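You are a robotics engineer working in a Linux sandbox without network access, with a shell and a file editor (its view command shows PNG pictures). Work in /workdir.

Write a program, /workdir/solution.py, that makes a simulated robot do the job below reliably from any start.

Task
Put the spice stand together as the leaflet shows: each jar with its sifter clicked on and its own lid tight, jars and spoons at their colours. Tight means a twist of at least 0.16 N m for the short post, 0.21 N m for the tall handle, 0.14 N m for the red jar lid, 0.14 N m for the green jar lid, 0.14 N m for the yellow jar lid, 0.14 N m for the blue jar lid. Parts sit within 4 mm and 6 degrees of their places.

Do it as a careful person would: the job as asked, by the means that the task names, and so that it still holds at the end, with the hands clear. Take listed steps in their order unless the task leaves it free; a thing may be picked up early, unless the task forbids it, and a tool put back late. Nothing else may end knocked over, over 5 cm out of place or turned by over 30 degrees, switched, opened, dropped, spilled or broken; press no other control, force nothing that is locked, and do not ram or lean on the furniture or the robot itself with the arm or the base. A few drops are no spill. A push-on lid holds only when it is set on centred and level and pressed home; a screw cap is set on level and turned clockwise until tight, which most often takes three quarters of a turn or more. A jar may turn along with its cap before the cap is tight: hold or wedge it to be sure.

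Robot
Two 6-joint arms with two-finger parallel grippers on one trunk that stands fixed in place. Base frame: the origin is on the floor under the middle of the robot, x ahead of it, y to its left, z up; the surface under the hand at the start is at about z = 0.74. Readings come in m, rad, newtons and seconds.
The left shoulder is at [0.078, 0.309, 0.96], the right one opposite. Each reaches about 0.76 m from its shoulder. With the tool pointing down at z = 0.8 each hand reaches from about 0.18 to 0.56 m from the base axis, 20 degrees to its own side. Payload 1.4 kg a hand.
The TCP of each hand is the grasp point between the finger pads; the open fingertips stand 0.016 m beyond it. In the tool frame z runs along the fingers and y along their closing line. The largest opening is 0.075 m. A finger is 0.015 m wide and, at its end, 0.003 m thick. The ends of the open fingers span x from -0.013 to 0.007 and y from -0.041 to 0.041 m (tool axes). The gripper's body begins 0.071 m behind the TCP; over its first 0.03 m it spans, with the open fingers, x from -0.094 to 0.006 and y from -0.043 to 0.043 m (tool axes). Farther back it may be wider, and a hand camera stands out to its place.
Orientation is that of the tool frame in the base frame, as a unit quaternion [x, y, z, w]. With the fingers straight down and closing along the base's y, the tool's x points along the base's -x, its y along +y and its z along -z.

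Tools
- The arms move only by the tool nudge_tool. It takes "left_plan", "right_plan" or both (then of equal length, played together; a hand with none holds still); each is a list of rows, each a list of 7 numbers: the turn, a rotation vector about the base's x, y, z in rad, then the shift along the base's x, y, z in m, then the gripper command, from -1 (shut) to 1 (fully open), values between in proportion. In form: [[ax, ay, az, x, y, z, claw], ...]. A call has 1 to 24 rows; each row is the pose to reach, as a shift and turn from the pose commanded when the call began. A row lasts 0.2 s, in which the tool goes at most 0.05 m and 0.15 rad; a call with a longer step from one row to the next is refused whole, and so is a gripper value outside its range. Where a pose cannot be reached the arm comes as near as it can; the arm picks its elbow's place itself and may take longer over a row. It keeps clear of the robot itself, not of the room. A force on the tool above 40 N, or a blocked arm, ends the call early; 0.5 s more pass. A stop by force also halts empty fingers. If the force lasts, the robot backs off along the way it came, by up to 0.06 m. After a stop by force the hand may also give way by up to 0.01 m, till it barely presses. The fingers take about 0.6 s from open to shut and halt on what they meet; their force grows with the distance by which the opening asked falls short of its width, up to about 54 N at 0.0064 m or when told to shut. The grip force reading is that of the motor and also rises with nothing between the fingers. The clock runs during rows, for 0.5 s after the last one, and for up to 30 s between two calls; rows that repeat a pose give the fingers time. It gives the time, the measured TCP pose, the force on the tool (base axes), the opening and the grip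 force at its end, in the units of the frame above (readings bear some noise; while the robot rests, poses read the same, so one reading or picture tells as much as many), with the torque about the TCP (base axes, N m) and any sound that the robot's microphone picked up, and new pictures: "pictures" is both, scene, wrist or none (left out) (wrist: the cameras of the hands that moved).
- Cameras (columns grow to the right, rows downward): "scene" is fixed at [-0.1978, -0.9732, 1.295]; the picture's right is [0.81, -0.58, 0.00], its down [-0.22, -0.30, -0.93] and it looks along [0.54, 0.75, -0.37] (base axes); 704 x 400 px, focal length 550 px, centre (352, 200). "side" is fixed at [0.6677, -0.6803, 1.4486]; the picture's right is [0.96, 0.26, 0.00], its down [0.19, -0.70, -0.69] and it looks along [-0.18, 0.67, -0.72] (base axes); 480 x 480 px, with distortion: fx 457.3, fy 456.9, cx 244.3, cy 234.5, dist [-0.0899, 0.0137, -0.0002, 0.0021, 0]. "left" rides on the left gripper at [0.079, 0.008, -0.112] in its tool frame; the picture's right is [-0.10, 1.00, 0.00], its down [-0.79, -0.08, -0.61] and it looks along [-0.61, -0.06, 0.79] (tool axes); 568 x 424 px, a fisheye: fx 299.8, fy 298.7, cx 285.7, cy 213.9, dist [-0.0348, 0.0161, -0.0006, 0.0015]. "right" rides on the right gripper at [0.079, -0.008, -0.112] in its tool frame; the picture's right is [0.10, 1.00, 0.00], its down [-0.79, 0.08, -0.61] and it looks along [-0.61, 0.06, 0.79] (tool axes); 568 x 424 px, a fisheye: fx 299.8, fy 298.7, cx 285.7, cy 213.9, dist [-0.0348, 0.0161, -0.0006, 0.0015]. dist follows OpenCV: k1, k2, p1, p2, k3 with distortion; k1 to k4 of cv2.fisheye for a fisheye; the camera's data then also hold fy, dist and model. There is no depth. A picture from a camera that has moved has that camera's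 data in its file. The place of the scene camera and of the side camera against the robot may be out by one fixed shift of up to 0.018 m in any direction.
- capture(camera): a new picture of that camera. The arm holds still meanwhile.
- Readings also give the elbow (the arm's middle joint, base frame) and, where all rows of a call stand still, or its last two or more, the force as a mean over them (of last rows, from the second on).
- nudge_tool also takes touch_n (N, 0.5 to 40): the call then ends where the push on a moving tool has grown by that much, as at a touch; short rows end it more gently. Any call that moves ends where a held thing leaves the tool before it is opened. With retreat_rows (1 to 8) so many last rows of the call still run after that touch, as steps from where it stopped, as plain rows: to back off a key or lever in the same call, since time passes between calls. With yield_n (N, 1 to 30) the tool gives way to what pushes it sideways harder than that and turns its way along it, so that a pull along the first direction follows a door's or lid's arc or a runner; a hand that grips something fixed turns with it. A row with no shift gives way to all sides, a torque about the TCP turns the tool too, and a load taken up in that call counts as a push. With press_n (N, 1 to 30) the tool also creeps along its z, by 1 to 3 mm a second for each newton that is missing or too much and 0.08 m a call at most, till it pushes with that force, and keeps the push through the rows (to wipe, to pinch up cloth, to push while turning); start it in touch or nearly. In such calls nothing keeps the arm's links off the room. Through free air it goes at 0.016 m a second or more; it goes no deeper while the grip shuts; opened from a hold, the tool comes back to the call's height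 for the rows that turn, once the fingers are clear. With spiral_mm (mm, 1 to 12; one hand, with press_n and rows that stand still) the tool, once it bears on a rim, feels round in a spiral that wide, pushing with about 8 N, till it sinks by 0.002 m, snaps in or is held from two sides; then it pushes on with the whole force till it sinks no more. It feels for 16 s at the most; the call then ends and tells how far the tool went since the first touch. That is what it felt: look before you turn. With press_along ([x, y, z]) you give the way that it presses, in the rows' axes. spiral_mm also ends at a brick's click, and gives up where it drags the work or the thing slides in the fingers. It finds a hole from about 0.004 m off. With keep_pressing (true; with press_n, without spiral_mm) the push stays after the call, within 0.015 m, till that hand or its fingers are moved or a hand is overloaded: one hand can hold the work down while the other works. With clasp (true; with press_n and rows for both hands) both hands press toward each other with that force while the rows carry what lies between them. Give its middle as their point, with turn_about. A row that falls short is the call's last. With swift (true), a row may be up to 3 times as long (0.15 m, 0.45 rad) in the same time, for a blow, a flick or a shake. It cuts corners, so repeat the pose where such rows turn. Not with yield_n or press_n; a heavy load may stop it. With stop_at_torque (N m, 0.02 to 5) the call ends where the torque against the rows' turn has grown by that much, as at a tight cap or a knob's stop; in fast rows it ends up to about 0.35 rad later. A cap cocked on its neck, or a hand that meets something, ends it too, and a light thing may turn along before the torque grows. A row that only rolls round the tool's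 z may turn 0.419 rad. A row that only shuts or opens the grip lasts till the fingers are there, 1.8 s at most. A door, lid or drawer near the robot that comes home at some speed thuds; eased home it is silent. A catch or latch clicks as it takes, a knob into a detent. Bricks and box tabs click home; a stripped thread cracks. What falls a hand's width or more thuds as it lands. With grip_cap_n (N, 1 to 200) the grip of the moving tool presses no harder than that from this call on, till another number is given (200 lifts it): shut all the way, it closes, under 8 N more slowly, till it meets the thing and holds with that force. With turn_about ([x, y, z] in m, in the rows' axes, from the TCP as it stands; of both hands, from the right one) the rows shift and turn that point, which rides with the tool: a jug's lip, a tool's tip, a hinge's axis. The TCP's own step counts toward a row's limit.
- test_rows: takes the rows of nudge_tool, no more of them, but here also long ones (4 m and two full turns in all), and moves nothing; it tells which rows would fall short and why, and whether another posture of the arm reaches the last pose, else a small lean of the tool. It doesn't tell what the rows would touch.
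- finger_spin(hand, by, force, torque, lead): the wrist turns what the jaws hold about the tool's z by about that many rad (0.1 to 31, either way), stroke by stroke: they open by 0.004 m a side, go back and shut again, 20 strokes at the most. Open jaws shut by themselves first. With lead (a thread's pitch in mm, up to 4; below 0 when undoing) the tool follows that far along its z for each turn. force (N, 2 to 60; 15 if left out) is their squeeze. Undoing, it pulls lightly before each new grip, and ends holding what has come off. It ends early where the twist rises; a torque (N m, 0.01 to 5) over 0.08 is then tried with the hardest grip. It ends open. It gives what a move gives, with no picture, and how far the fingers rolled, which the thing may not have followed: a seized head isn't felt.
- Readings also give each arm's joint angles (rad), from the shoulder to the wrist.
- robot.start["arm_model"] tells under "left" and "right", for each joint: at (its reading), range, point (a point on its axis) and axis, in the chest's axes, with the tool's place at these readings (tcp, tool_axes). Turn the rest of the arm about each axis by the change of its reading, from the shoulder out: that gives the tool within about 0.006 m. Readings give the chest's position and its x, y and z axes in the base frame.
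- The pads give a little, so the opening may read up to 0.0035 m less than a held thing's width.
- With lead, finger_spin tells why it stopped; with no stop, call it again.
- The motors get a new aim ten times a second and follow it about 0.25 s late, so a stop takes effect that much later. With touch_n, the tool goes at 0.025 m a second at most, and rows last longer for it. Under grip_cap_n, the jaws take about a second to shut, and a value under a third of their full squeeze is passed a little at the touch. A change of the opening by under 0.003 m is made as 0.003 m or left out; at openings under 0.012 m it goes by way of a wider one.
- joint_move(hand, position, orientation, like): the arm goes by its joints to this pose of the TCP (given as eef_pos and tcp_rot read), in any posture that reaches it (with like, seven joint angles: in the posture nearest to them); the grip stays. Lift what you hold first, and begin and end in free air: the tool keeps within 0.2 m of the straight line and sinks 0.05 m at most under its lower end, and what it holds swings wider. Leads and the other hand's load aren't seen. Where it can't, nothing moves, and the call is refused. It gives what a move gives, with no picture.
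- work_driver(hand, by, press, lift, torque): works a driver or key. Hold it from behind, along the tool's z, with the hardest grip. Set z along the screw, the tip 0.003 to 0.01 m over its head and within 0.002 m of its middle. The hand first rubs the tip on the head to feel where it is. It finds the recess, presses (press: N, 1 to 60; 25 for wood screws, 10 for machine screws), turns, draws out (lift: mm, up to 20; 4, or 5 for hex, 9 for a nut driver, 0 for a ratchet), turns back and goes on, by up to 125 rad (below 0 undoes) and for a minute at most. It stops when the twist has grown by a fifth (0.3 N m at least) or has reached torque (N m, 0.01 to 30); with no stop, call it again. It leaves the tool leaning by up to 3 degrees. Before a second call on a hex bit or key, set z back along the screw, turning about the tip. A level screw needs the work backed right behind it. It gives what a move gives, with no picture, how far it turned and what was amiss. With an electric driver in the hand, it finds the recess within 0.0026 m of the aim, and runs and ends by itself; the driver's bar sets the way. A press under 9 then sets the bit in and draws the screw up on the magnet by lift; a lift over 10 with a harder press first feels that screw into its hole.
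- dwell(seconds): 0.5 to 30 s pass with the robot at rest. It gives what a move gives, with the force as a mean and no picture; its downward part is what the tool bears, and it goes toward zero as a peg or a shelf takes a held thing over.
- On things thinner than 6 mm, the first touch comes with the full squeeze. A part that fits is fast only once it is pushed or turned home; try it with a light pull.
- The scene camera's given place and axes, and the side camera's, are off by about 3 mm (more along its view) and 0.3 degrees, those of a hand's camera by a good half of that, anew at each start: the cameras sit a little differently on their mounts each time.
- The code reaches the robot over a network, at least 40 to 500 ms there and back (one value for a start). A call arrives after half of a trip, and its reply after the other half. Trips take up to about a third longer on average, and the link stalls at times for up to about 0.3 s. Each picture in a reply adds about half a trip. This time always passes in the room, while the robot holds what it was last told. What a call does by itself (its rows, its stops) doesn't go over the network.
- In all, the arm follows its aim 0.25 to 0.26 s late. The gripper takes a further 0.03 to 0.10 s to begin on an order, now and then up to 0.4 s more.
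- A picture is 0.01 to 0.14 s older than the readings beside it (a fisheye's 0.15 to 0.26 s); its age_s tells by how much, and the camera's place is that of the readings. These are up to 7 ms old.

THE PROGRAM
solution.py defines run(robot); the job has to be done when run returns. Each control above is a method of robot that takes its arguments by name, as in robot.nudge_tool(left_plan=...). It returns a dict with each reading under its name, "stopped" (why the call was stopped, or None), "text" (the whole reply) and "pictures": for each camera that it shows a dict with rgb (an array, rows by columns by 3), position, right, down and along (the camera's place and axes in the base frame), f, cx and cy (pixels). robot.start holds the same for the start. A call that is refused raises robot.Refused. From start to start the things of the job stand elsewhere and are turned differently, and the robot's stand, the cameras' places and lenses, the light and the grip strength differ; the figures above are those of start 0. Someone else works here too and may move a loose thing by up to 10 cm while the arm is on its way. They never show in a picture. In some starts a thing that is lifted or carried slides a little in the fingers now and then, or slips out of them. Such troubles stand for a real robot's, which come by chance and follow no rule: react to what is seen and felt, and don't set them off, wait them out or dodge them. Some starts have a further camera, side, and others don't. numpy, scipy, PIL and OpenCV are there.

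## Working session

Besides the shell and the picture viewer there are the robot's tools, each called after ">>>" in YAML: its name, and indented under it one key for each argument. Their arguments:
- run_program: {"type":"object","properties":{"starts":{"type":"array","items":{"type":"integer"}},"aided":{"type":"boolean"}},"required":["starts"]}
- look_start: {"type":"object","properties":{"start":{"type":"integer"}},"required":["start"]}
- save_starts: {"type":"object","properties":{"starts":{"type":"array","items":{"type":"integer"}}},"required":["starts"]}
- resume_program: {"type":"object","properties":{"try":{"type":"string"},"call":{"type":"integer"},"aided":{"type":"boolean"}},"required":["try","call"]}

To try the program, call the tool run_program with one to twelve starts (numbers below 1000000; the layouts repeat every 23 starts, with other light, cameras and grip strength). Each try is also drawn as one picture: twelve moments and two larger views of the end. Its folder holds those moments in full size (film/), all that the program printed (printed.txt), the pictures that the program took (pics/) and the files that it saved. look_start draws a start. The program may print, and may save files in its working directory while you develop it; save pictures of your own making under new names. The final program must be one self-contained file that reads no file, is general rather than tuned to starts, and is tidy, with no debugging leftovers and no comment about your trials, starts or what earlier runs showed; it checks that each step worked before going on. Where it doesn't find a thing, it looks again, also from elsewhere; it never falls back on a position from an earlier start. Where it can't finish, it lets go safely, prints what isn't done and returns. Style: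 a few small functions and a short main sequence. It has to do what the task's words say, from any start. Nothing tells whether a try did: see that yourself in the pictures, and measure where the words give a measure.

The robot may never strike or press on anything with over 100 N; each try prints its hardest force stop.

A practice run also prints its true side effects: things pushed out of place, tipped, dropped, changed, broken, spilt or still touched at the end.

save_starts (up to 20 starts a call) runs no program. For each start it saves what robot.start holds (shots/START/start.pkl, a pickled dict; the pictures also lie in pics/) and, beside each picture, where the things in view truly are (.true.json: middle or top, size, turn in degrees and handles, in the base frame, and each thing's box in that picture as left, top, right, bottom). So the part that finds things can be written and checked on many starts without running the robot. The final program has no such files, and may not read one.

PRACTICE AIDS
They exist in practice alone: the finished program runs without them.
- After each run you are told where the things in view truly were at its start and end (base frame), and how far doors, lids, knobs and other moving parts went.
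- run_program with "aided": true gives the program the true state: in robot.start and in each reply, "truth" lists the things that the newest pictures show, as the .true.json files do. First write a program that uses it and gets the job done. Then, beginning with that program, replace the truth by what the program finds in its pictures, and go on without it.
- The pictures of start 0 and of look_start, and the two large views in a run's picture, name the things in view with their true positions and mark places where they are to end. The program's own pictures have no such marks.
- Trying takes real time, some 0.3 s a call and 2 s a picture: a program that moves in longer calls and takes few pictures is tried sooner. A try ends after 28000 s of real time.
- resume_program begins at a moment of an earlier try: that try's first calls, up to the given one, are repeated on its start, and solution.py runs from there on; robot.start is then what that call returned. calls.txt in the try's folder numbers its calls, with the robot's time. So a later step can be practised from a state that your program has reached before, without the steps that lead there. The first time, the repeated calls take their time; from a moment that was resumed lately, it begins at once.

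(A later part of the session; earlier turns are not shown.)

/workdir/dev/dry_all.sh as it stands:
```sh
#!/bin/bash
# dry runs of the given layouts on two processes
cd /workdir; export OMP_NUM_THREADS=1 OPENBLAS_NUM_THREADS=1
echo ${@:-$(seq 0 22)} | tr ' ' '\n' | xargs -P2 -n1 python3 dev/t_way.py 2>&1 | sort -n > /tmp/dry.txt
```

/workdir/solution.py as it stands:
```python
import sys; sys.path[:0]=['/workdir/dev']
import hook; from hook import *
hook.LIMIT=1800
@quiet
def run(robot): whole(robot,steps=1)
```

>>> run_program:
  starts: [142,126,96,88,94,134]

```text
start 142: the program ran to its end; ended at 1636 s after 733 calls; force stops 0; side effects: none; picture: runs/058_start142/film.png
truly, at the start (base frame, m): spice stand base middle [0.462, 0.019, 0.754], turned 48.0 degrees; holder plate middle [0.405, 0.229, 0.763], turned -44.0 degrees; paprika spice jar middle [0.377, -0.134, 0.785], turned -42.0 degrees; red measuring spoon middle [0.196, 0.056, 0.746], turned -134.0 degrees; sage spice jar middle [0.438, -0.175, 0.785], turned 0.0 degrees; green measuring spoon middle [0.225, 0.108, 0.746], turned -134.0 degrees; mustard spice jar middle [0.541, -0.103, 0.785], turned -69.0 degrees; yellow measuring spoon middle [0.271, 0.132, 0.745], turned -134.0 degrees; allspice spice jar middle [0.645, 0.0, 0.785], turned 75.0 degrees; blue measuring spoon middle [0.287, 0.172, 0.745], turned -133.0 degrees; short post middle [0.737, 0.036, 0.753], turned 71.0 degrees; tall handle middle [0.585, 0.105, 0.753], turned -13.0 degrees; white sifter middle [0.311, -0.061, 0.744], turned -16.0 degrees; red jar lid middle [0.653, -0.107, 0.75], turned 144.0 degrees; white sifter middle [0.305, 0.034, 0.744], turned 135.0 degrees; green jar lid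 middle [0.753, -0.045, 0.75], turned -39.0 degrees
truly, at the end (base frame, m): spice stand base middle [0.415, 0.023, 0.754], turned 40.0 degrees; holder plate middle [0.407, 0.232, 0.763], turned -43.0 degrees; paprika spice jar middle [0.377, -0.134, 0.785], turned -42.0 degrees; red measuring spoon middle [0.196, 0.056, 0.746], turned -134.0 degrees; sage spice jar middle [0.494, 0.134, 0.785], turned 48.0 degrees; green measuring spoon middle [0.225, 0.108, 0.746], turned -134.0 degrees; mustard spice jar middle [0.547, 0.029, 0.785], turned 9.0 degrees; yellow measuring spoon middle [0.47, -0.176, 0.745], turned 100.0 degrees; allspice spice jar middle [0.675, -0.005, 0.785], turned 64.0 degrees; blue measuring spoon middle [0.266, 0.176, 0.745], turned 160.0 degrees; short post middle [0.415, 0.023, 0.786], turned -34.0 degrees; tall handle middle [0.585, 0.105, 0.753], turned -13.0 degrees; white sifter middle [0.311, -0.061, 0.744], turned -16.0 degrees; red jar lid middle [0.284, 0.04, 0.75], turned -112.0 degrees; white sifter middle [0.267, -0.01, 0.744], turned -78.0 degrees; green jar lid middle [0.668, -0.076, 0.75], turned -38.0 degrees
[116 283s] TROUBLE something has been moved
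[141 341s] TROUBLE something has been moved
[733 1636s] END real 1798 cpu 195 pics 344 moves 1229 MB 283

start 126: the program ran to its end; ended at 978 s after 386 calls; force stops 0; side effects: none; picture: runs/058_start126/film.png
truly, at the start (base frame, m): spice stand base middle [0.507, 0.089, 0.754], turned -47.0 degrees; holder plate middle [0.374, 0.247, 0.761], turned -52.0 degrees; paprika spice jar middle [0.438, -0.104, 0.785], turned 74.0 degrees; red measuring spoon middle [0.203, 0.087, 0.746], turned -134.0 degrees; sage spice jar middle [0.534, -0.073, 0.785], turned -54.0 degrees; green measuring spoon middle [0.272, 0.188, 0.746], turned -129.0 degrees; mustard spice jar middle [0.594, -0.022, 0.785], turned -40.0 degrees; yellow measuring spoon middle [0.302, 0.23, 0.745], turned -129.0 degrees; allspice spice jar middle [0.681, -0.008, 0.785], turned -56.0 degrees; blue measuring spoon middle [0.33, 0.268, 0.745], turned -129.0 degrees; short post middle [0.646, 0.113, 0.753], turned -42.0 degrees; tall handle middle [0.402, -0.006, 0.753], turned -86.0 degrees; white sifter middle [0.298, 0.003, 0.744], turned 130.0 degrees; red jar lid middle [0.641, -0.074, 0.75], turned 133.0 degrees; white sifter middle [0.333, 0.092, 0.744], turned 134.0 degrees; green jar lid middle [0.738, 0.072, 0.75], turned -157.0 degrees
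truly, at the end (base frame, m): spice stand base middle [0.433, 0.068, 0.754], turned -52.0 degrees; holder plate middle [0.374, 0.247, 0.761], turned -52.0 degrees; paprika spice jar middle [0.438, -0.104, 0.785], turned 74.0 degrees; red measuring spoon middle [0.203, 0.087, 0.746], turned -134.0 degrees; sage spice jar middle [0.534, -0.073, 0.785], turned -54.0 degrees; green measuring spoon middle [0.272, 0.188, 0.746], turned -129.0 degrees; mustard spice jar middle [0.516, 0.197, 0.785], turned 5.0 degrees; yellow measuring spoon middle [0.302, 0.23, 0.745], turned -129.0 degrees; allspice spice jar middle [0.681, -0.008, 0.785], turned -56.0 degrees; blue measuring spoon middle [0.33, 0.268, 0.745], turned -129.0 degrees; short post middle [0.433, 0.068, 0.786], turned -163.0 degrees; tall handle middle [0.525, -0.136, 0.753], turned -139.0 degrees; white sifter middle [0.298, 0.003, 0.744], turned 130.0 degrees; red jar lid middle [0.641, -0.074, 0.75], turned 133.0 degrees; white sifter middle [0.378, -0.07, 0.744], turned -16.0 degrees; green jar lid middle [0.707, 0.084, 0.75], turned -156.0 degrees
[386 978s] END real 1113 cpu 110 pics 179 moves 790 MB 255

start 96: the program ran to its end; ended at 1368 s after 631 calls; force stops 0; side effects: none; picture: runs/058_start96/film.png
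truly, at the start (base frame, m): spice stand base middle [0.462, 0.019, 0.754], turned 48.0 degrees; holder plate middle [0.405, 0.229, 0.763], turned -44.0 degrees; paprika spice jar middle [0.377, -0.134, 0.785], turned -42.0 degrees; red measuring spoon middle [0.196, 0.056, 0.746], turned -134.0 degrees; sage spice jar middle [0.438, -0.175, 0.785], turned 0.0 degrees; green measuring spoon middle [0.225, 0.108, 0.746], turned -134.0 degrees; mustard spice jar middle [0.541, -0.103, 0.785], turned -69.0 degrees; yellow measuring spoon middle [0.271, 0.132, 0.745], turned -134.0 degrees; allspice spice jar middle [0.645, 0.0, 0.785], turned 75.0 degrees; blue measuring spoon middle [0.287, 0.172, 0.745], turned -133.0 degrees; short post middle [0.737, 0.036, 0.753], turned 71.0 degrees; tall handle middle [0.585, 0.105, 0.753], turned -13.0 degrees; white sifter middle [0.311, -0.061, 0.744], turned -16.0 degrees; red jar lid middle [0.653, -0.107, 0.75], turned 144.0 degrees; white sifter middle [0.305, 0.034, 0.744], turned 135.0 degrees; green jar lid middle [0.753, -0.045, 0.75], turned -39.0 degrees
truly, at the end (base frame, m): spice stand base middle [0.418, 0.024, 0.754], turned 43.0 degrees; holder plate middle [0.408, 0.231, 0.763], turned -42.0 degrees; paprika spice jar middle [0.377, -0.134, 0.785], turned -42.0 degrees; red measuring spoon middle [0.196, 0.056, 0.746], turned -134.0 degrees; sage spice jar middle [0.268, 0.196, 0.785], turned -41.0 degrees; green measuring spoon middle [0.225, 0.108, 0.746], turned -134.0 degrees; mustard spice jar middle [0.515, 0.11, 0.785], turned -24.0 degrees; yellow measuring spoon middle [0.466, -0.149, 0.745], turned 160.0 degrees; allspice spice jar middle [0.63, -0.13, 0.785], turned 14.0 degrees; blue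 measuring spoon middle [0.535, -0.121, 0.745], turned 41.0 degrees; short post middle [0.418, 0.024, 0.786], turned -16.0 degrees; tall handle middle [0.585, 0.105, 0.753], turned -13.0 degrees; white sifter middle [0.311, -0.061, 0.744], turned -16.0 degrees; red jar lid middle [0.289, 0.048, 0.75], turned -157.0 degrees; white sifter middle [0.537, 0.162, 0.744], turned 0.0 degrees; green jar lid middle [0.674, -0.074, 0.75], turned -37.0 degrees
[631 1368s] END real 1524 cpu 193 pics 273 moves 1030 MB 266

start 88: the program ran to its end; ended at 937 s after 428 calls; force stops 0; side effects: none; picture: runs/058_start88/film.png
truly, at the start (base frame, m): spice stand base middle [0.445, -0.014, 0.754], turned -45.0 degrees; holder plate middle [0.41, 0.237, 0.763], turned -50.0 degrees; paprika spice jar middle [0.443, -0.225, 0.785], turned -43.0 degrees; red measuring spoon middle [0.217, 0.022, 0.746], turned -147.0 degrees; sage spice jar middle [0.482, -0.167, 0.785], turned -63.0 degrees; green measuring spoon middle [0.246, 0.095, 0.746], turned -136.0 degrees; mustard spice jar middle [0.568, -0.104, 0.785], turned -32.0 degrees; yellow measuring spoon middle [0.265, 0.142, 0.745], turned -135.0 degrees; allspice spice jar middle [0.665, -0.063, 0.785], turned -59.0 degrees; blue measuring spoon middle [0.302, 0.176, 0.745], turned -141.0 degrees; short post middle [0.615, 0.003, 0.753], turned -5.0 degrees; tall handle middle [0.571, 0.123, 0.753], turned -40.0 degrees; white sifter middle [0.327, -0.068, 0.744], turned -131.0 degrees; red jar lid middle [0.658, -0.174, 0.75], turned 81.0 degrees; white sifter middle [0.319, 0.034, 0.744], turned 137.0 degrees; green jar lid middle [0.749, -0.029, 0.75], turned -24.0 degrees
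truly, at the end (base frame, m): spice stand base middle [0.436, -0.048, 0.754], turned -50.0 degrees; holder plate middle [0.41, 0.237, 0.763], turned -50.0 degrees; paprika spice jar middle [0.443, -0.225, 0.785], turned -43.0 degrees; red measuring spoon middle [0.217, 0.022, 0.746], turned -147.0 degrees; sage spice jar middle [0.288, -0.052, 0.785], turned 42.0 degrees; green measuring spoon middle [0.246, 0.095, 0.746], turned -136.0 degrees; mustard spice jar middle [0.506, -0.209, 0.785], turned -61.0 degrees; yellow measuring spoon middle [0.265, 0.142, 0.745], turned -135.0 degrees; allspice spice jar middle [0.535, 0.174, 0.785], turned -20.0 degrees; blue measuring spoon middle [0.302, 0.176, 0.745], turned -141.0 degrees; short post middle [0.436, -0.048, 0.786], turned 116.0 degrees; tall handle middle [0.571, 0.123, 0.753], turned -40.0 degrees; white sifter middle [0.498, 0.12, 0.744], turned 132.0 degrees; red jar lid middle [0.658, -0.174, 0.75], turned 81.0 degrees; white sifter middle [0.319, 0.034, 0.744], turned 137.0 degrees; green jar lid middle [0.692, -0.049, 0.75], turned -26.0 degrees
[74 196s] TROUBLE something has been moved
[428 937s] END real 1117 cpu 124 pics 182 moves 781 MB 281

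start 94: the program ran to its end; ended at 1017 s after 446 calls; force stops 0; side effects: none; picture: runs/058_start94/film.png
truly, at the start (base frame, m): spice stand base middle [0.506, -0.078, 0.754], turned -89.0 degrees; holder plate middle [0.576, 0.129, 0.763], turned -173.0 degrees; paprika spice jar middle [0.367, -0.153, 0.785], turned 11.0 degrees; red measuring spoon middle [0.385, 0.165, 0.746], turned 178.0 degrees; sage spice jar middle [0.496, -0.231, 0.785], turned -85.0 degrees; green measuring spoon middle [0.437, 0.16, 0.746], turned 180.0 degrees; mustard spice jar middle [0.603, -0.231, 0.785], turned -58.0 degrees; yellow measuring spoon middle [0.491, 0.164, 0.746], turned 179.0 degrees; allspice spice jar middle [0.646, -0.013, 0.785], turned -64.0 degrees; blue measuring spoon middle [0.554, 0.174, 0.745], turned -173.0 degrees; short post middle [0.732, -0.032, 0.753], turned -91.0 degrees; tall handle middle [0.725, -0.346, 0.753], turned -82.0 degrees; white sifter middle [0.361, 0.052, 0.744], turned 16.0 degrees; red jar lid middle [0.539, -0.323, 0.75], turned -16.0 degrees; white sifter middle [0.44, 0.067, 0.744], turned 68.0 degrees; green jar lid middle [0.755, -0.24, 0.75], turned -23.0 degrees
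truly, at the end (base frame, m): spice stand base middle [0.441, -0.083, 0.754], turned -93.0 degrees; holder plate middle [0.576, 0.129, 0.763], turned -173.0 degrees; paprika spice jar middle [0.551, -0.005, 0.785], turned 19.0 degrees; red measuring spoon middle [0.385, 0.165, 0.746], turned 178.0 degrees; sage spice jar middle [0.496, -0.231, 0.785], turned -85.0 degrees; green measuring spoon middle [0.437, 0.16, 0.746], turned 180.0 degrees; mustard spice jar middle [0.607, -0.344, 0.785], turned -98.0 degrees; yellow measuring spoon middle [0.491, 0.164, 0.746], turned 179.0 degrees; allspice spice jar middle [0.676, -0.304, 0.785], turned -93.0 degrees; blue measuring spoon middle [0.554, 0.174, 0.745], turned -173.0 degrees; short post middle [0.441, -0.083, 0.786], turned 70.0 degrees; tall handle middle [0.725, -0.346, 0.753], turned -82.0 degrees; white sifter middle [0.361, 0.052, 0.744], turned 16.0 degrees; red jar lid middle [0.539, -0.323, 0.75], turned -16.0 degrees; white sifter middle [0.44, 0.067, 0.744], turned 68.0 degrees; green jar lid middle [0.719, -0.238, 0.75], turned -22.0 degrees
[446 1017s] END real 1153 cpu 136 pics 207 moves 777 MB 293

start 134: the program ran to its end; ended at 875 s after 408 calls; force stops 0; side effects: none; picture: runs/058_start134/film.png
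truly, at the start (base frame, m): spice stand base middle [0.445, -0.014, 0.754], turned -45.0 degrees; holder plate middle [0.41, 0.237, 0.763], turned -50.0 degrees; paprika spice jar middle [0.443, -0.225, 0.785], turned -43.0 degrees; red measuring spoon middle [0.217, 0.022, 0.746], turned -147.0 degrees; sage spice jar middle [0.482, -0.167, 0.785], turned -63.0 degrees; green measuring spoon middle [0.246, 0.095, 0.746], turned -136.0 degrees; mustard spice jar middle [0.568, -0.104, 0.785], turned -32.0 degrees; yellow measuring spoon middle [0.265, 0.142, 0.745], turned -135.0 degrees; allspice spice jar middle [0.665, -0.063, 0.785], turned -59.0 degrees; blue measuring spoon middle [0.302, 0.176, 0.745], turned -141.0 degrees; short post middle [0.615, 0.003, 0.753], turned -5.0 degrees; tall handle middle [0.571, 0.123, 0.753], turned -40.0 degrees; white sifter middle [0.327, -0.068, 0.744], turned -131.0 degrees; red jar lid middle [0.658, -0.174, 0.75], turned 81.0 degrees; white sifter middle [0.319, 0.034, 0.744], turned 137.0 degrees; green jar lid middle [0.749, -0.029, 0.75], turned -24.0 degrees
truly, at the end (base frame, m): spice stand base middle [0.424, -0.05, 0.754], turned -48.0 degrees; holder plate middle [0.41, 0.237, 0.763], turned -50.0 degrees; paprika spice jar middle [0.443, -0.225, 0.785], turned -43.0 degrees; red measuring spoon middle [0.217, 0.022, 0.746], turned -147.0 degrees; sage spice jar middle [0.509, -0.209, 0.785], turned 94.0 degrees; green measuring spoon middle [0.246, 0.095, 0.746], turned -136.0 degrees; mustard spice jar middle [0.448, 0.089, 0.785], turned -2.0 degrees; yellow measuring spoon middle [0.265, 0.142, 0.745], turned -135.0 degrees; allspice spice jar middle [0.693, 0.032, 0.785], turned -44.0 degrees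; blue measuring spoon middle [0.302, 0.176, 0.745], turned -141.0 degrees; short post middle [0.424, -0.05, 0.786], turned -143.0 degrees; tall handle middle [0.571, 0.123, 0.753], turned -40.0 degrees; white sifter middle [0.5, 0.127, 0.744], turned -3.0 degrees; red jar lid middle [0.658, -0.174, 0.75], turned 81.0 degrees; white sifter middle [0.319, 0.034, 0.744], turned 137.0 degrees; green jar lid middle [0.686, -0.056, 0.75], turned -30.0 degrees
[408 875s] END real 1014 cpu 119 pics 163 moves 702 MB 275
```

```bash
cd /workdir; for r in 142 126 96 88; do echo == $r; awk '/CARRY|MOVE|MOUNT/{on=($0~/PULL|h53/)} on' runs/058_start$r/log.txt | grep -v "jar 0\.[5-9]\|grip 0" | sed 's/bias \[[^]]*\]//; s/rot \[[^]]*\]//; s/Mz.*//; s/  */ /g' | cut -c1-130; done
```

```text
== 142
[348 798s] CARRY r green lid PULL t-72 p72 i72 -> up [0.74, -0.04]
[352 814s] look green lid 0.92 moved [-0. 0.1 0. ] 0.0deg low:
[359 831s] look green lid -1.00 moved [ 0.1 0.2 -0.1] 0.0deg low:
[360 832s] settle 1 [ 1.3 -0.2 3.6] spare 0.14
[361 833s] look green lid -1.00 moved [-0.1 -0.1 -0. ] 0.0deg low:
[362 835s] settle 1 [ 0.8 -0.7 3.1] spare 0.13
[363 836s] look green lid -1.00 moved [-0. -0. 0.] 0.0deg low:
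[364 838s] push [-0. -0. -3.] off [ 0.8 -0. 2.8] F [-0.2, 1.0, 4.5] 
[365 840s] push [-1. -1. -3.] off [ 0.3 -2.1 -2. ] F [6.5, 2.1, 0.8] 
[369 846s] look green lid -1.00 moved [ 0. 0. -0.] 0.0deg low:
[369 846s] SEARCH
[405 916s] lost: []
[405 916s] CARRY r green lid PULL t-72 p72 i72 -> up [0.7, -0.05]
[408 932s] look green lid 0.94 moved [ 0.1 -0.2 0. ] 0.0deg low:
[414 950s] look green lid 0.94 moved [ 0.1 -0.1 0. ] 0.0deg low:
[417 954s] settle 3 [-0.3 0.8 -0.1] spare 0.18
[418 955s] look green lid -1.00 moved [ 0. -0.1 -0. ] 0.0deg low:
[419 956s] settle 1 [ 0.6 1.7 -0.4] spare 0.17
[420 957s] look green lid -1.00 moved [-0. -0. 0.] 0.0deg low:
[421 959s] push [-0. -0. -3.] off [-1.3 3.4 1. ] F [-6.9, -2.4, 7.1] 
[422 962s] push [-1. -1. -3.] off [ 0. -0.9 -1. ] F [5.3, 1.4, 0.3] 
[426 968s] look green lid -1.00 moved [ 0. 0. -0.] 0.0deg low:
[426 968s] SEARCH
[461 1042s] lost: []
[461 1042s] CARRY r green lid PULL t-55 p55 i55 -> up [0.67, -0.06]
[464 1057s] look green lid 0.93 moved [ 0.1 0.1 -0. ] 0.0deg low:
[466 1060s] look green lid 1.00 moved [0.1 0. 0. ] 0.0deg low:
[468 1064s] settle 2 [ 1.2 -1.4 -0. ] spare 0.21
[469 1064s] look green lid 0.86 moved [ 0. -0. 0.] 0.0deg low:
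[471 1067s] settle 2 [-0.5 0.4 0.4] spare 0.21
[472 1068s] look green lid 0.81 moved [ 0. 0. -0.] 0.0deg low:
[473 1070s] push [-0. -0. -3.] off [-1.1 1.3 0.2] F [-1.5, 0.2, 4.3] 
[474 1073s] push [-1. -1. -3.] off [ 0.6 -1.3 -0.1] F [0.3, 0.1, 4.0] 
[478 1078s] look green lid 0.88 moved [2.2 3.7 0. ] 0.0deg low: blue lid 0.48
[545 1233s] CARRY l post h53 t-105 p51 i50 -> lying [0.32, 0.15]
[547 1252s] look post 0.70 moved [-0. -0. -0.] 0.1deg low:
[552 1267s] look post 0.65 moved [-0.1 0. -0. ] 0.0deg low:
[554 1269s] look post -1.00 moved [-0.1 0.1 0. ] 0.0deg low:
[555 1271s] settle 1 [0.7 0.3 1.1] spare 0.23
[558 1274s] settle 2 [ 0.7 -0. 0.9] spare 0.16
[559 1275s] look post -1.00 moved [-0. 0. -0.] 0.0deg low:
[561 1278s] settle 1 [-0.3 0.7 -0.6] spare 0.13
[562 1280s] grip 6.7 F 9
[563 1281s] grip 6.1 F 48
[565 1283s] look post -1.00 moved [-0.8 0.7 -2.4] 0.2deg low:
[569 1298s] look post 1.00 moved [-0.4 1.2 1.4] 1.3deg low:
[571 1301s] look post 0.97 moved [-0.2 0.5 0. ] 0.1deg low: sifter 0.43
[573 1304s] push at [ 100.1 -116.2 -2.6] F [1.0, 1.1, 4.2]
[577 1309s] look post 0.79 moved [ 3. 0.5 -0.1] 0.7deg low: sifter 0.47
== 126
[224 569s] CARRY l green lid PULL t-67 p67 i53 -> up [0.7, 0.08]
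[228 586s] look green lid 1.00 moved [-0. -0. -0.] 0.0deg low:
[232 597s] look green lid 0.98 moved [-0.1 0. 0. ] 0.0deg low:
[233 599s] settle 1 [-0.5 -0.2 1.5] spare 0.19
[234 600s] look green lid 0.84 moved [-0.1 0.1 0. ] 0.0deg low:
[236 603s] settle 2 [-0.6 -0.7 -1.3] spare 0.19
[237 604s] look green lid 0.67 moved [-0.1 0. 0. ] 0.0deg low:
[238 606s] push [-0. -0. -3.] off [-0.2 -0.4 0.9] F [-6.7, 2.0, 7.5] 
[239 609s] push [-1. 0. -3.] off [-0.1 -1.6 -1.2] F [6.8, -0.7, 1.6] 
[243 616s] look green lid 0.94 moved [ 4.8 1.6 -0. ] 0.0deg low:
== 96
[307 655s] CARRY r green lid PULL t-72 p72 i72 -> up [0.74, -0.04]
[310 671s] look green lid 0.95 moved [-0. 0. -0.] 0.0deg low:
[316 684s] look green lid 1.00 moved [ 0. 0. -0.1] 0.0deg low:
[318 686s] settle 2 [-0.4 0.3 -1.4] spare 0.15
[319 687s] look green lid 0.72 moved [-0.2 -0.2 -0.1] 0.0deg low:
[320 688s] settle 1 [0.7 1.3 2.9] spare 0.14
[321 689s] look green lid 0.88 moved [-0.1 -0.1 -0. ] 0.0deg low:
[322 691s] push [-0. -0. -3.] off [1.1 2.4 2.7] F [-0.2, 0.7, 4.7] 
[323 694s] push [-1. -1. -3.] off [ 1.9 -3.4 -2.4] F [0.8, 0.1, 2.5] 
[327 698s] look green lid 0.90 moved [ 3.2 4. -0. ] 0.0deg low:
[327 698s] CARRY r green lid PULL t-72 p72 i72 -> up [0.71, -0.05]
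[330 708s] look green lid 1.00 moved [ 0.3 -0.2 -0.1] 0.0deg low:
[336 726s] look green lid 0.98 moved [-0. 0. -0.] 0.0deg low:
[338 729s] settle 2 [ 0.5 -0.4 0.5] spare 0.17
[339 730s] look green lid 0.95 moved [-0.1 -0.1 0. ] 0.0deg low:
[343 734s] settle 4 [ 0. -1.6 -0.5] spare 0.16
[344 735s] look green lid 0.91 moved [-0.1 -0. 0. ] 0.0deg low:
[345 737s] push [-0. -0. -3.] off [-0.8 1.9 0.4] F [-5.9, -2.8, 6.8] 
[346 740s] push [-1. -1. -3.] off [0.5 0.4 0.4] F [8.8, 2.4, -2.6] 
[350 745s] look green lid 0.96 moved [ 1.9 3.7 -0. ] 0.0deg low:
[350 745s] CARRY r green lid PULL t62 p62 i62 -> up [0.67, -0.06]
[354 762s] look green lid 1.00 moved [-0.2 0.1 0. ] 0.0deg low:
[356 764s] look green lid 0.97 moved [ 0. -0. 0.] 0.0deg low:
[358 767s] settle 2 [1.3 0.2 2.8] spare 0.27
[359 768s] look green lid 0.88 moved [0. 0. 0.] 0.0deg low:
[360 769s] settle 1 [-0.3 -0.7 -0.7] spare 0.26
[361 770s] look green lid 0.84 moved [0. 0. 0.] 0.0deg low:
[362 772s] push [-0. -0. -3.] off [0.4 0.3 0.8] F [-6.0, -3.4, 5.9] 
[363 775s] push [-1. -1. -3.] off [ 0.9 -0.6 0.5] F [5.6, 2.2, 1.7] 
[367 780s] look green lid 0.90 moved [3.8 1.2 0. ] 0.0deg low:
[461 1006s] CARRY l post h53 t-105 p51 i50 -> lying [0.31, 0.16]
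[463 1027s] look post 0.68 moved [-0. 0. -0.] 0.0deg low:
[470 1046s] look post 0.68 moved [-0. 0. -0.] 0.0deg low:
[472 1048s] look post 0.70 moved [ 0. -0. -0.] 0.0deg low:
[474 1051s] settle 2 [-0.4 -0.6 -0.6] spare 0.23
[477 1054s] settle 2 [0.1 1.2 1.1] spare 0.15
[478 1055s] look post 0.70 moved [ 0. -0. -0.] 0.0deg low:
[480 1058s] settle 1 [ 0.7 -0.3 1.3] spare 0.12
[481 1060s] grip 6.7 F 9
[482 1061s] grip 6.4 F 31
[484 1063s] look post 0.60 moved [ 0. -0.3 1.2] 1.5deg low:
[487 1075s] look post 0.76 moved [ 0.3 1.2 -1.1] 0.9deg low:
[489 1078s] look post 0.92 moved [ 0.1 0.7 -0.2] 0.4deg low: yellow spoon 0.48
[491 1080s] push at [ 114.4 -124.4 -2.7] F [-2.3, 3.1, 2.2]
[495 1086s] look post 0.66 moved [ 1.5 1.6 -0. ] 0.2deg low: sifter 0.42
== 88
[222 495s] CARRY r green lid PULL t-72 p72 i72 -> up [0.71, -0.03]
[226 509s] look green lid 1.00 moved [-0. -0. -0.] 0.0deg low:
[230 520s] look green lid 1.00 moved [-0.1 -0.1 0. ] 0.0deg low:
[232 523s] settle 2 [-0.4 -1.2 1.1] spare 0.12
[233 524s] look green lid 0.90 moved [-0. -0. -0.] 0.0deg low:
[234 525s] settle 1 [-1.3 -0.2 -1.6] spare 0.11
[235 526s] look green lid 0.75 moved [ 0. 0. -0.] 0.0deg low:
[236 528s] push [-0. -0. -3.] off [-0.8 1.3 0.4] F [-1.1, 0.4, 5.1] 
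[237 531s] push [-1. -1. -3.] off [ 3.8 0. -1.6] F [6.3, 2.0, 0.6] 
[241 536s] look green lid 0.75 moved [-1.7 2.3 -0. ] 0.0deg low:
[241 536s] CARRY r green lid PULL t-62 p62 i62 -> up [0.67, -0.04]
[244 548s] look green lid 1.00 moved [ 2.2 -1.2 -0.1] 0.0deg low:
[246 550s] look green lid 1.00 moved [0.3 0. 0. ] 0.0deg low:
[248 553s] settle 2 [0.9 0.4 0.6] spare 0.25
[249 554s] look green lid 0.88 moved [-0.1 0. -0. ] 0.0deg low:
[250 555s] settle 1 [-0.7 0.1 -0.7] spare 0.25
[251 556s] look green lid 0.89 moved [-0. -0. 0.] 0.0deg low:
[252 558s] push [-0. -0. -3.] off [0.3 1.7 0.4] F [-6.2, -2.3, 5.9] 
[253 561s] push [-1. -1. -3.] off [ 2. 0.1 -0.3] F [5.5, 1.4, 1.3] 
[257 566s] look green lid 0.97 moved [4.1 3.8 0. ] 0.0deg low:
```

```bash
cd /workdir && (dev/dry_all.sh &) ; python3 - <<'EOF'
import cv2,numpy as np
ims=[cv2.resize(cv2.imread(f'runs/058_start142/v/{n:04d}.jpg'),None,fx=.7,fy=.7) for n in (359,361,369,414,554,565)]
cv2.imwrite('pics/far.jpg',np.vstack([np.hstack(ims[:3]),np.hstack(ims[3:])]))
EOF
grep "CARRY\|find" runs/058_start142/log.txt | cut -c1-100 | tail -32
```

```text
[38 72s]   find blue jar 0.40 [0.64, 0.005] up 16
[38 72s]   find green spoon 0.44 [0.222, 0.109] axis -43 16
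[38 72s]   find yellow spoon 0.41 [0.269, 0.132] axis -43 16
[38 72s]   find blue spoon 0.38 [0.289, 0.178] axis -42 16
[38 72s]   find sifter 0.42 [0.395, 0.138] up 16
[38 72s]   find sifter 0.74 [0.399, 0.145] up 16
[38 72s]   find handle 0.37 [0.591, 0.118] axis -110 16
[46 114s]   find handle 0.29 [0.589, 0.117] axis -110 3
[46 114s]   find post 0.34 [0.743, 0.049] axis 69 16
[56 151s]   find post 0.38 [0.743, 0.051] axis 69 3
[56 151s] CARRY l sifter h5 t-0 p0 i0 -> up [0.54, 0.18]
[77 197s] CARRY r sifter h5 t-0 p0 i0 -> up [0.27, -0.0]
[102 250s] CARRY l sifter h5 t-0 p0 i0 -> up [0.54, 0.23]
[137 324s]   find yellow lid 0.68 [0.511, -0.214] up 8
[137 324s]   find green jar 0.48 [0.446, -0.164] up 8
[137 324s]   find blue jar 0.52 [0.65, 0.013] up 8
[137 324s]   find yellow spoon 0.50 [0.273, 0.139] axis -44 8
[137 324s]   find blue spoon 0.56 [0.289, 0.179] axis -42 8
[210 482s]   find sifter 0.78 [0.32, 0.049] up 16
[210 482s] CARRY r sifter h5 t10 p10 i0 -> up [0.48, -0.11]
[232 524s] CARRY l base h23 t-0 p0 i0 -> up [0.41, 0.04]
[250 567s] CARRY r red lid h12 t-40 p40 i0 -> up [0.29, 0.05]
[280 652s] CARRY l yellow jar h64 t-45 p45 i0 -> up [0.65, 0.12]
[303 700s] CARRY r blue jar h64 t-66 p65 i0 -> up [0.68, 0.01]
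[327 753s] CARRY l green jar h64 t-45 p45 i0 -> up [0.5, 0.14]
[348 798s] CARRY r green lid PULL t-72 p72 i72 -> up [0.74, -0.04]
[405 916s] CARRY r green lid PULL t-72 p72 i72 -> up [0.7, -0.05]
[461 1042s] CARRY r green lid PULL t-55 p55 i55 -> up [0.67, -0.06]
[478 1078s] CARRY r yellow spoon h58 t76 p13 i0 -> lying [0.53, -0.15]
[501 1129s] CARRY l blue spoon h58 t-90 p0 i0 -> lying [0.28, 0.23]
[523 1171s] CARRY l yellow jar h64 t-45 p45 i0 -> up [0.55, 0.04]
[545 1233s] CARRY l post h53 t-105 p51 i50 -> lying [0.32, 0.15]
```

View /workdir/pics/far.jpg

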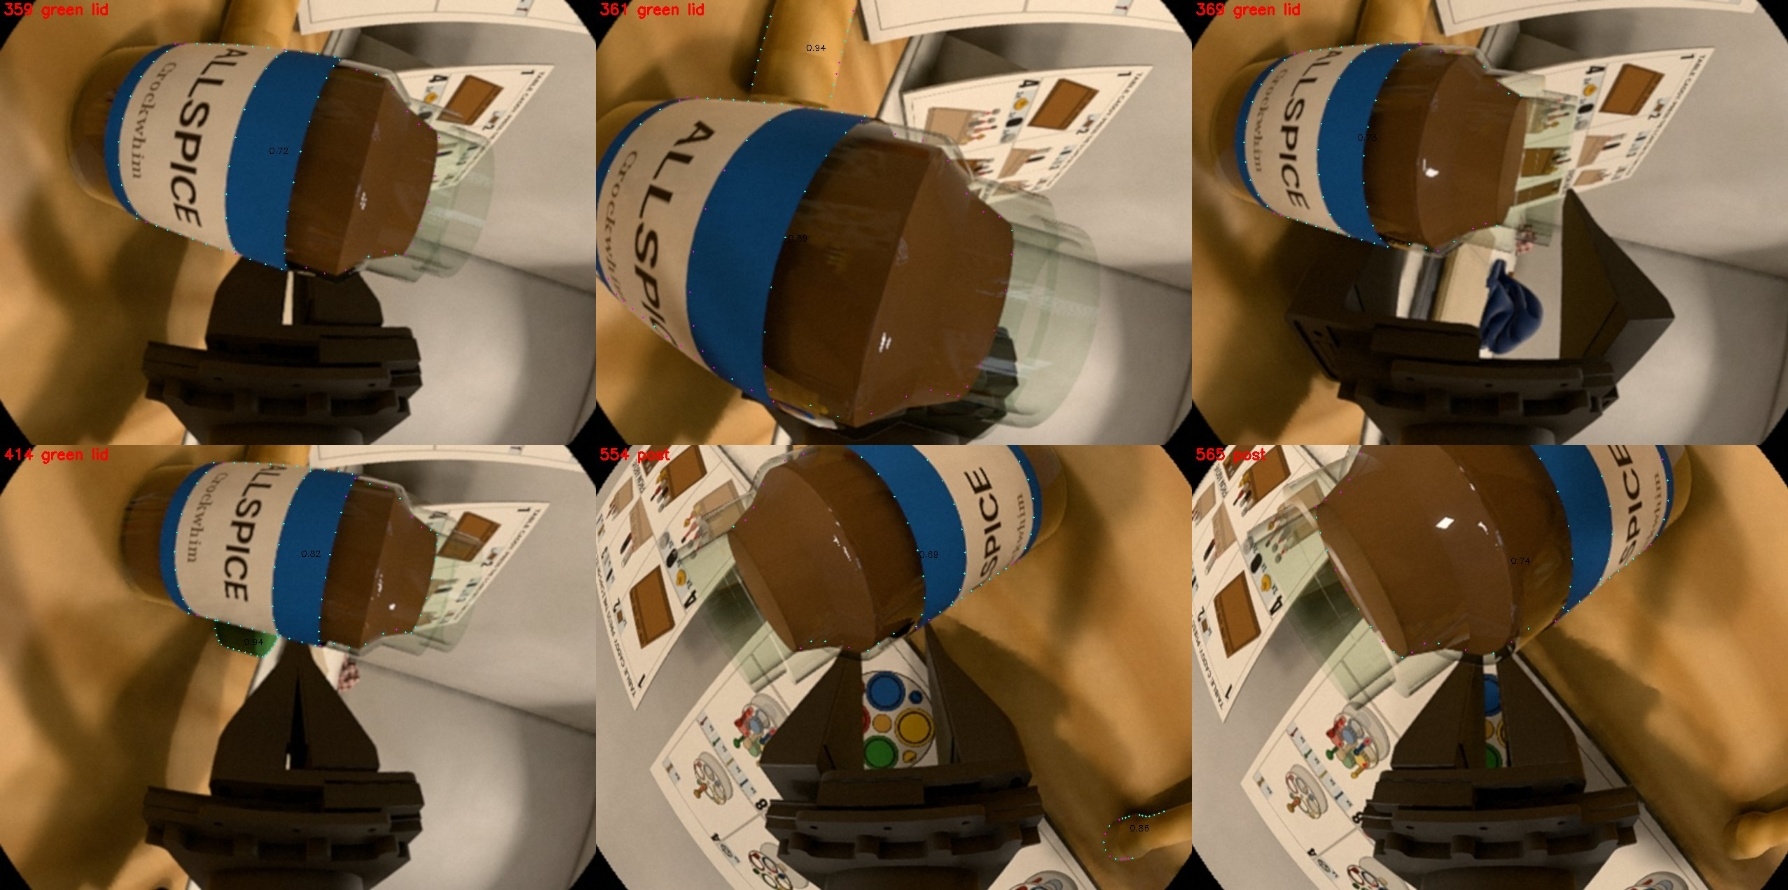

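```bash
cd /workdir && for i in $(seq 56); do pgrep -f t_way.py >/dev/null || break; sleep 10; done; wc -l /tmp/dry.txt
```

```text
0 /tmp/dry.txt
```

```bash
cd /workdir && for i in $(seq 56); do pgrep -f t_way.py >/dev/null || break; sleep 10; done; wc -l /tmp/dry.txt; grep -c MISSING /tmp/dry.txt; grep -o "^[0-9]* \|!![a-z ]*\|MISSING.*\|BODY[^ ]*\|[a-z:]* [a-z]* PULL p[0-9]*" /tmp/dry.txt | tr '\n' ' '
```

```text
23 /tmp/dry.txt
0
0  !!post cannot be put there as it is held  1  2  r:green lid PULL p55 3  4  r:green lid PULL p62 r:green lid PULL p62 5  BODY(mount>insert>let_go>glide>drive,-4) 6  7  r:yellow lid PULL p55 l:blue lid PULL p72 8  9  10  11  l:green lid PULL p67 12  13  14  15  16  17  18  19  r:green lid PULL p72 r:green lid PULL p55 20  21  !!no free way for right arm  22  
```

```bash
cd /workdir && cat build.py; python3 build.py final; cp -r src src_059; wc -l solution.py; grep -n "import\|open(\|pickle\|print(" solution.py; rm -rf runs/055_*/pics runs/055_*/film runs/058_*/pics runs/058_*/film; df -h . | tail -1; free -m | head -2
```

```text
import glob,sys
text=''.join(open(f).read() for f in sorted(glob.glob('/workdir/src/[a-z]_*.py')))
open('/workdir/dev/sol.py','w').write(text)
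if len(sys.argv)>1:
    open('/workdir/solution.py','w').write(text+('' if sys.argv[1]=='final' else '\n\n'+open('/workdir/dev/hook.py').read()+'\n'+open(sys.argv[1]).read()))
2278 solution.py
2:from collections import namedtuple
3:from functools import cache
5:import cv2
6:import numpy as np
7:from scipy.spatial import ConvexHull
8:from scipy.spatial.transform import Rotation
2224:                print(trouble)
2278:    print("Not done: " + ", ".join(missing) if missing else "The spice stand is put together.")
/dev/vda        252G  6.9G   75G   9% /
               total        used        free      shared  buff/cache   available
Mem:            3984         329        3464          13         448        3655
```

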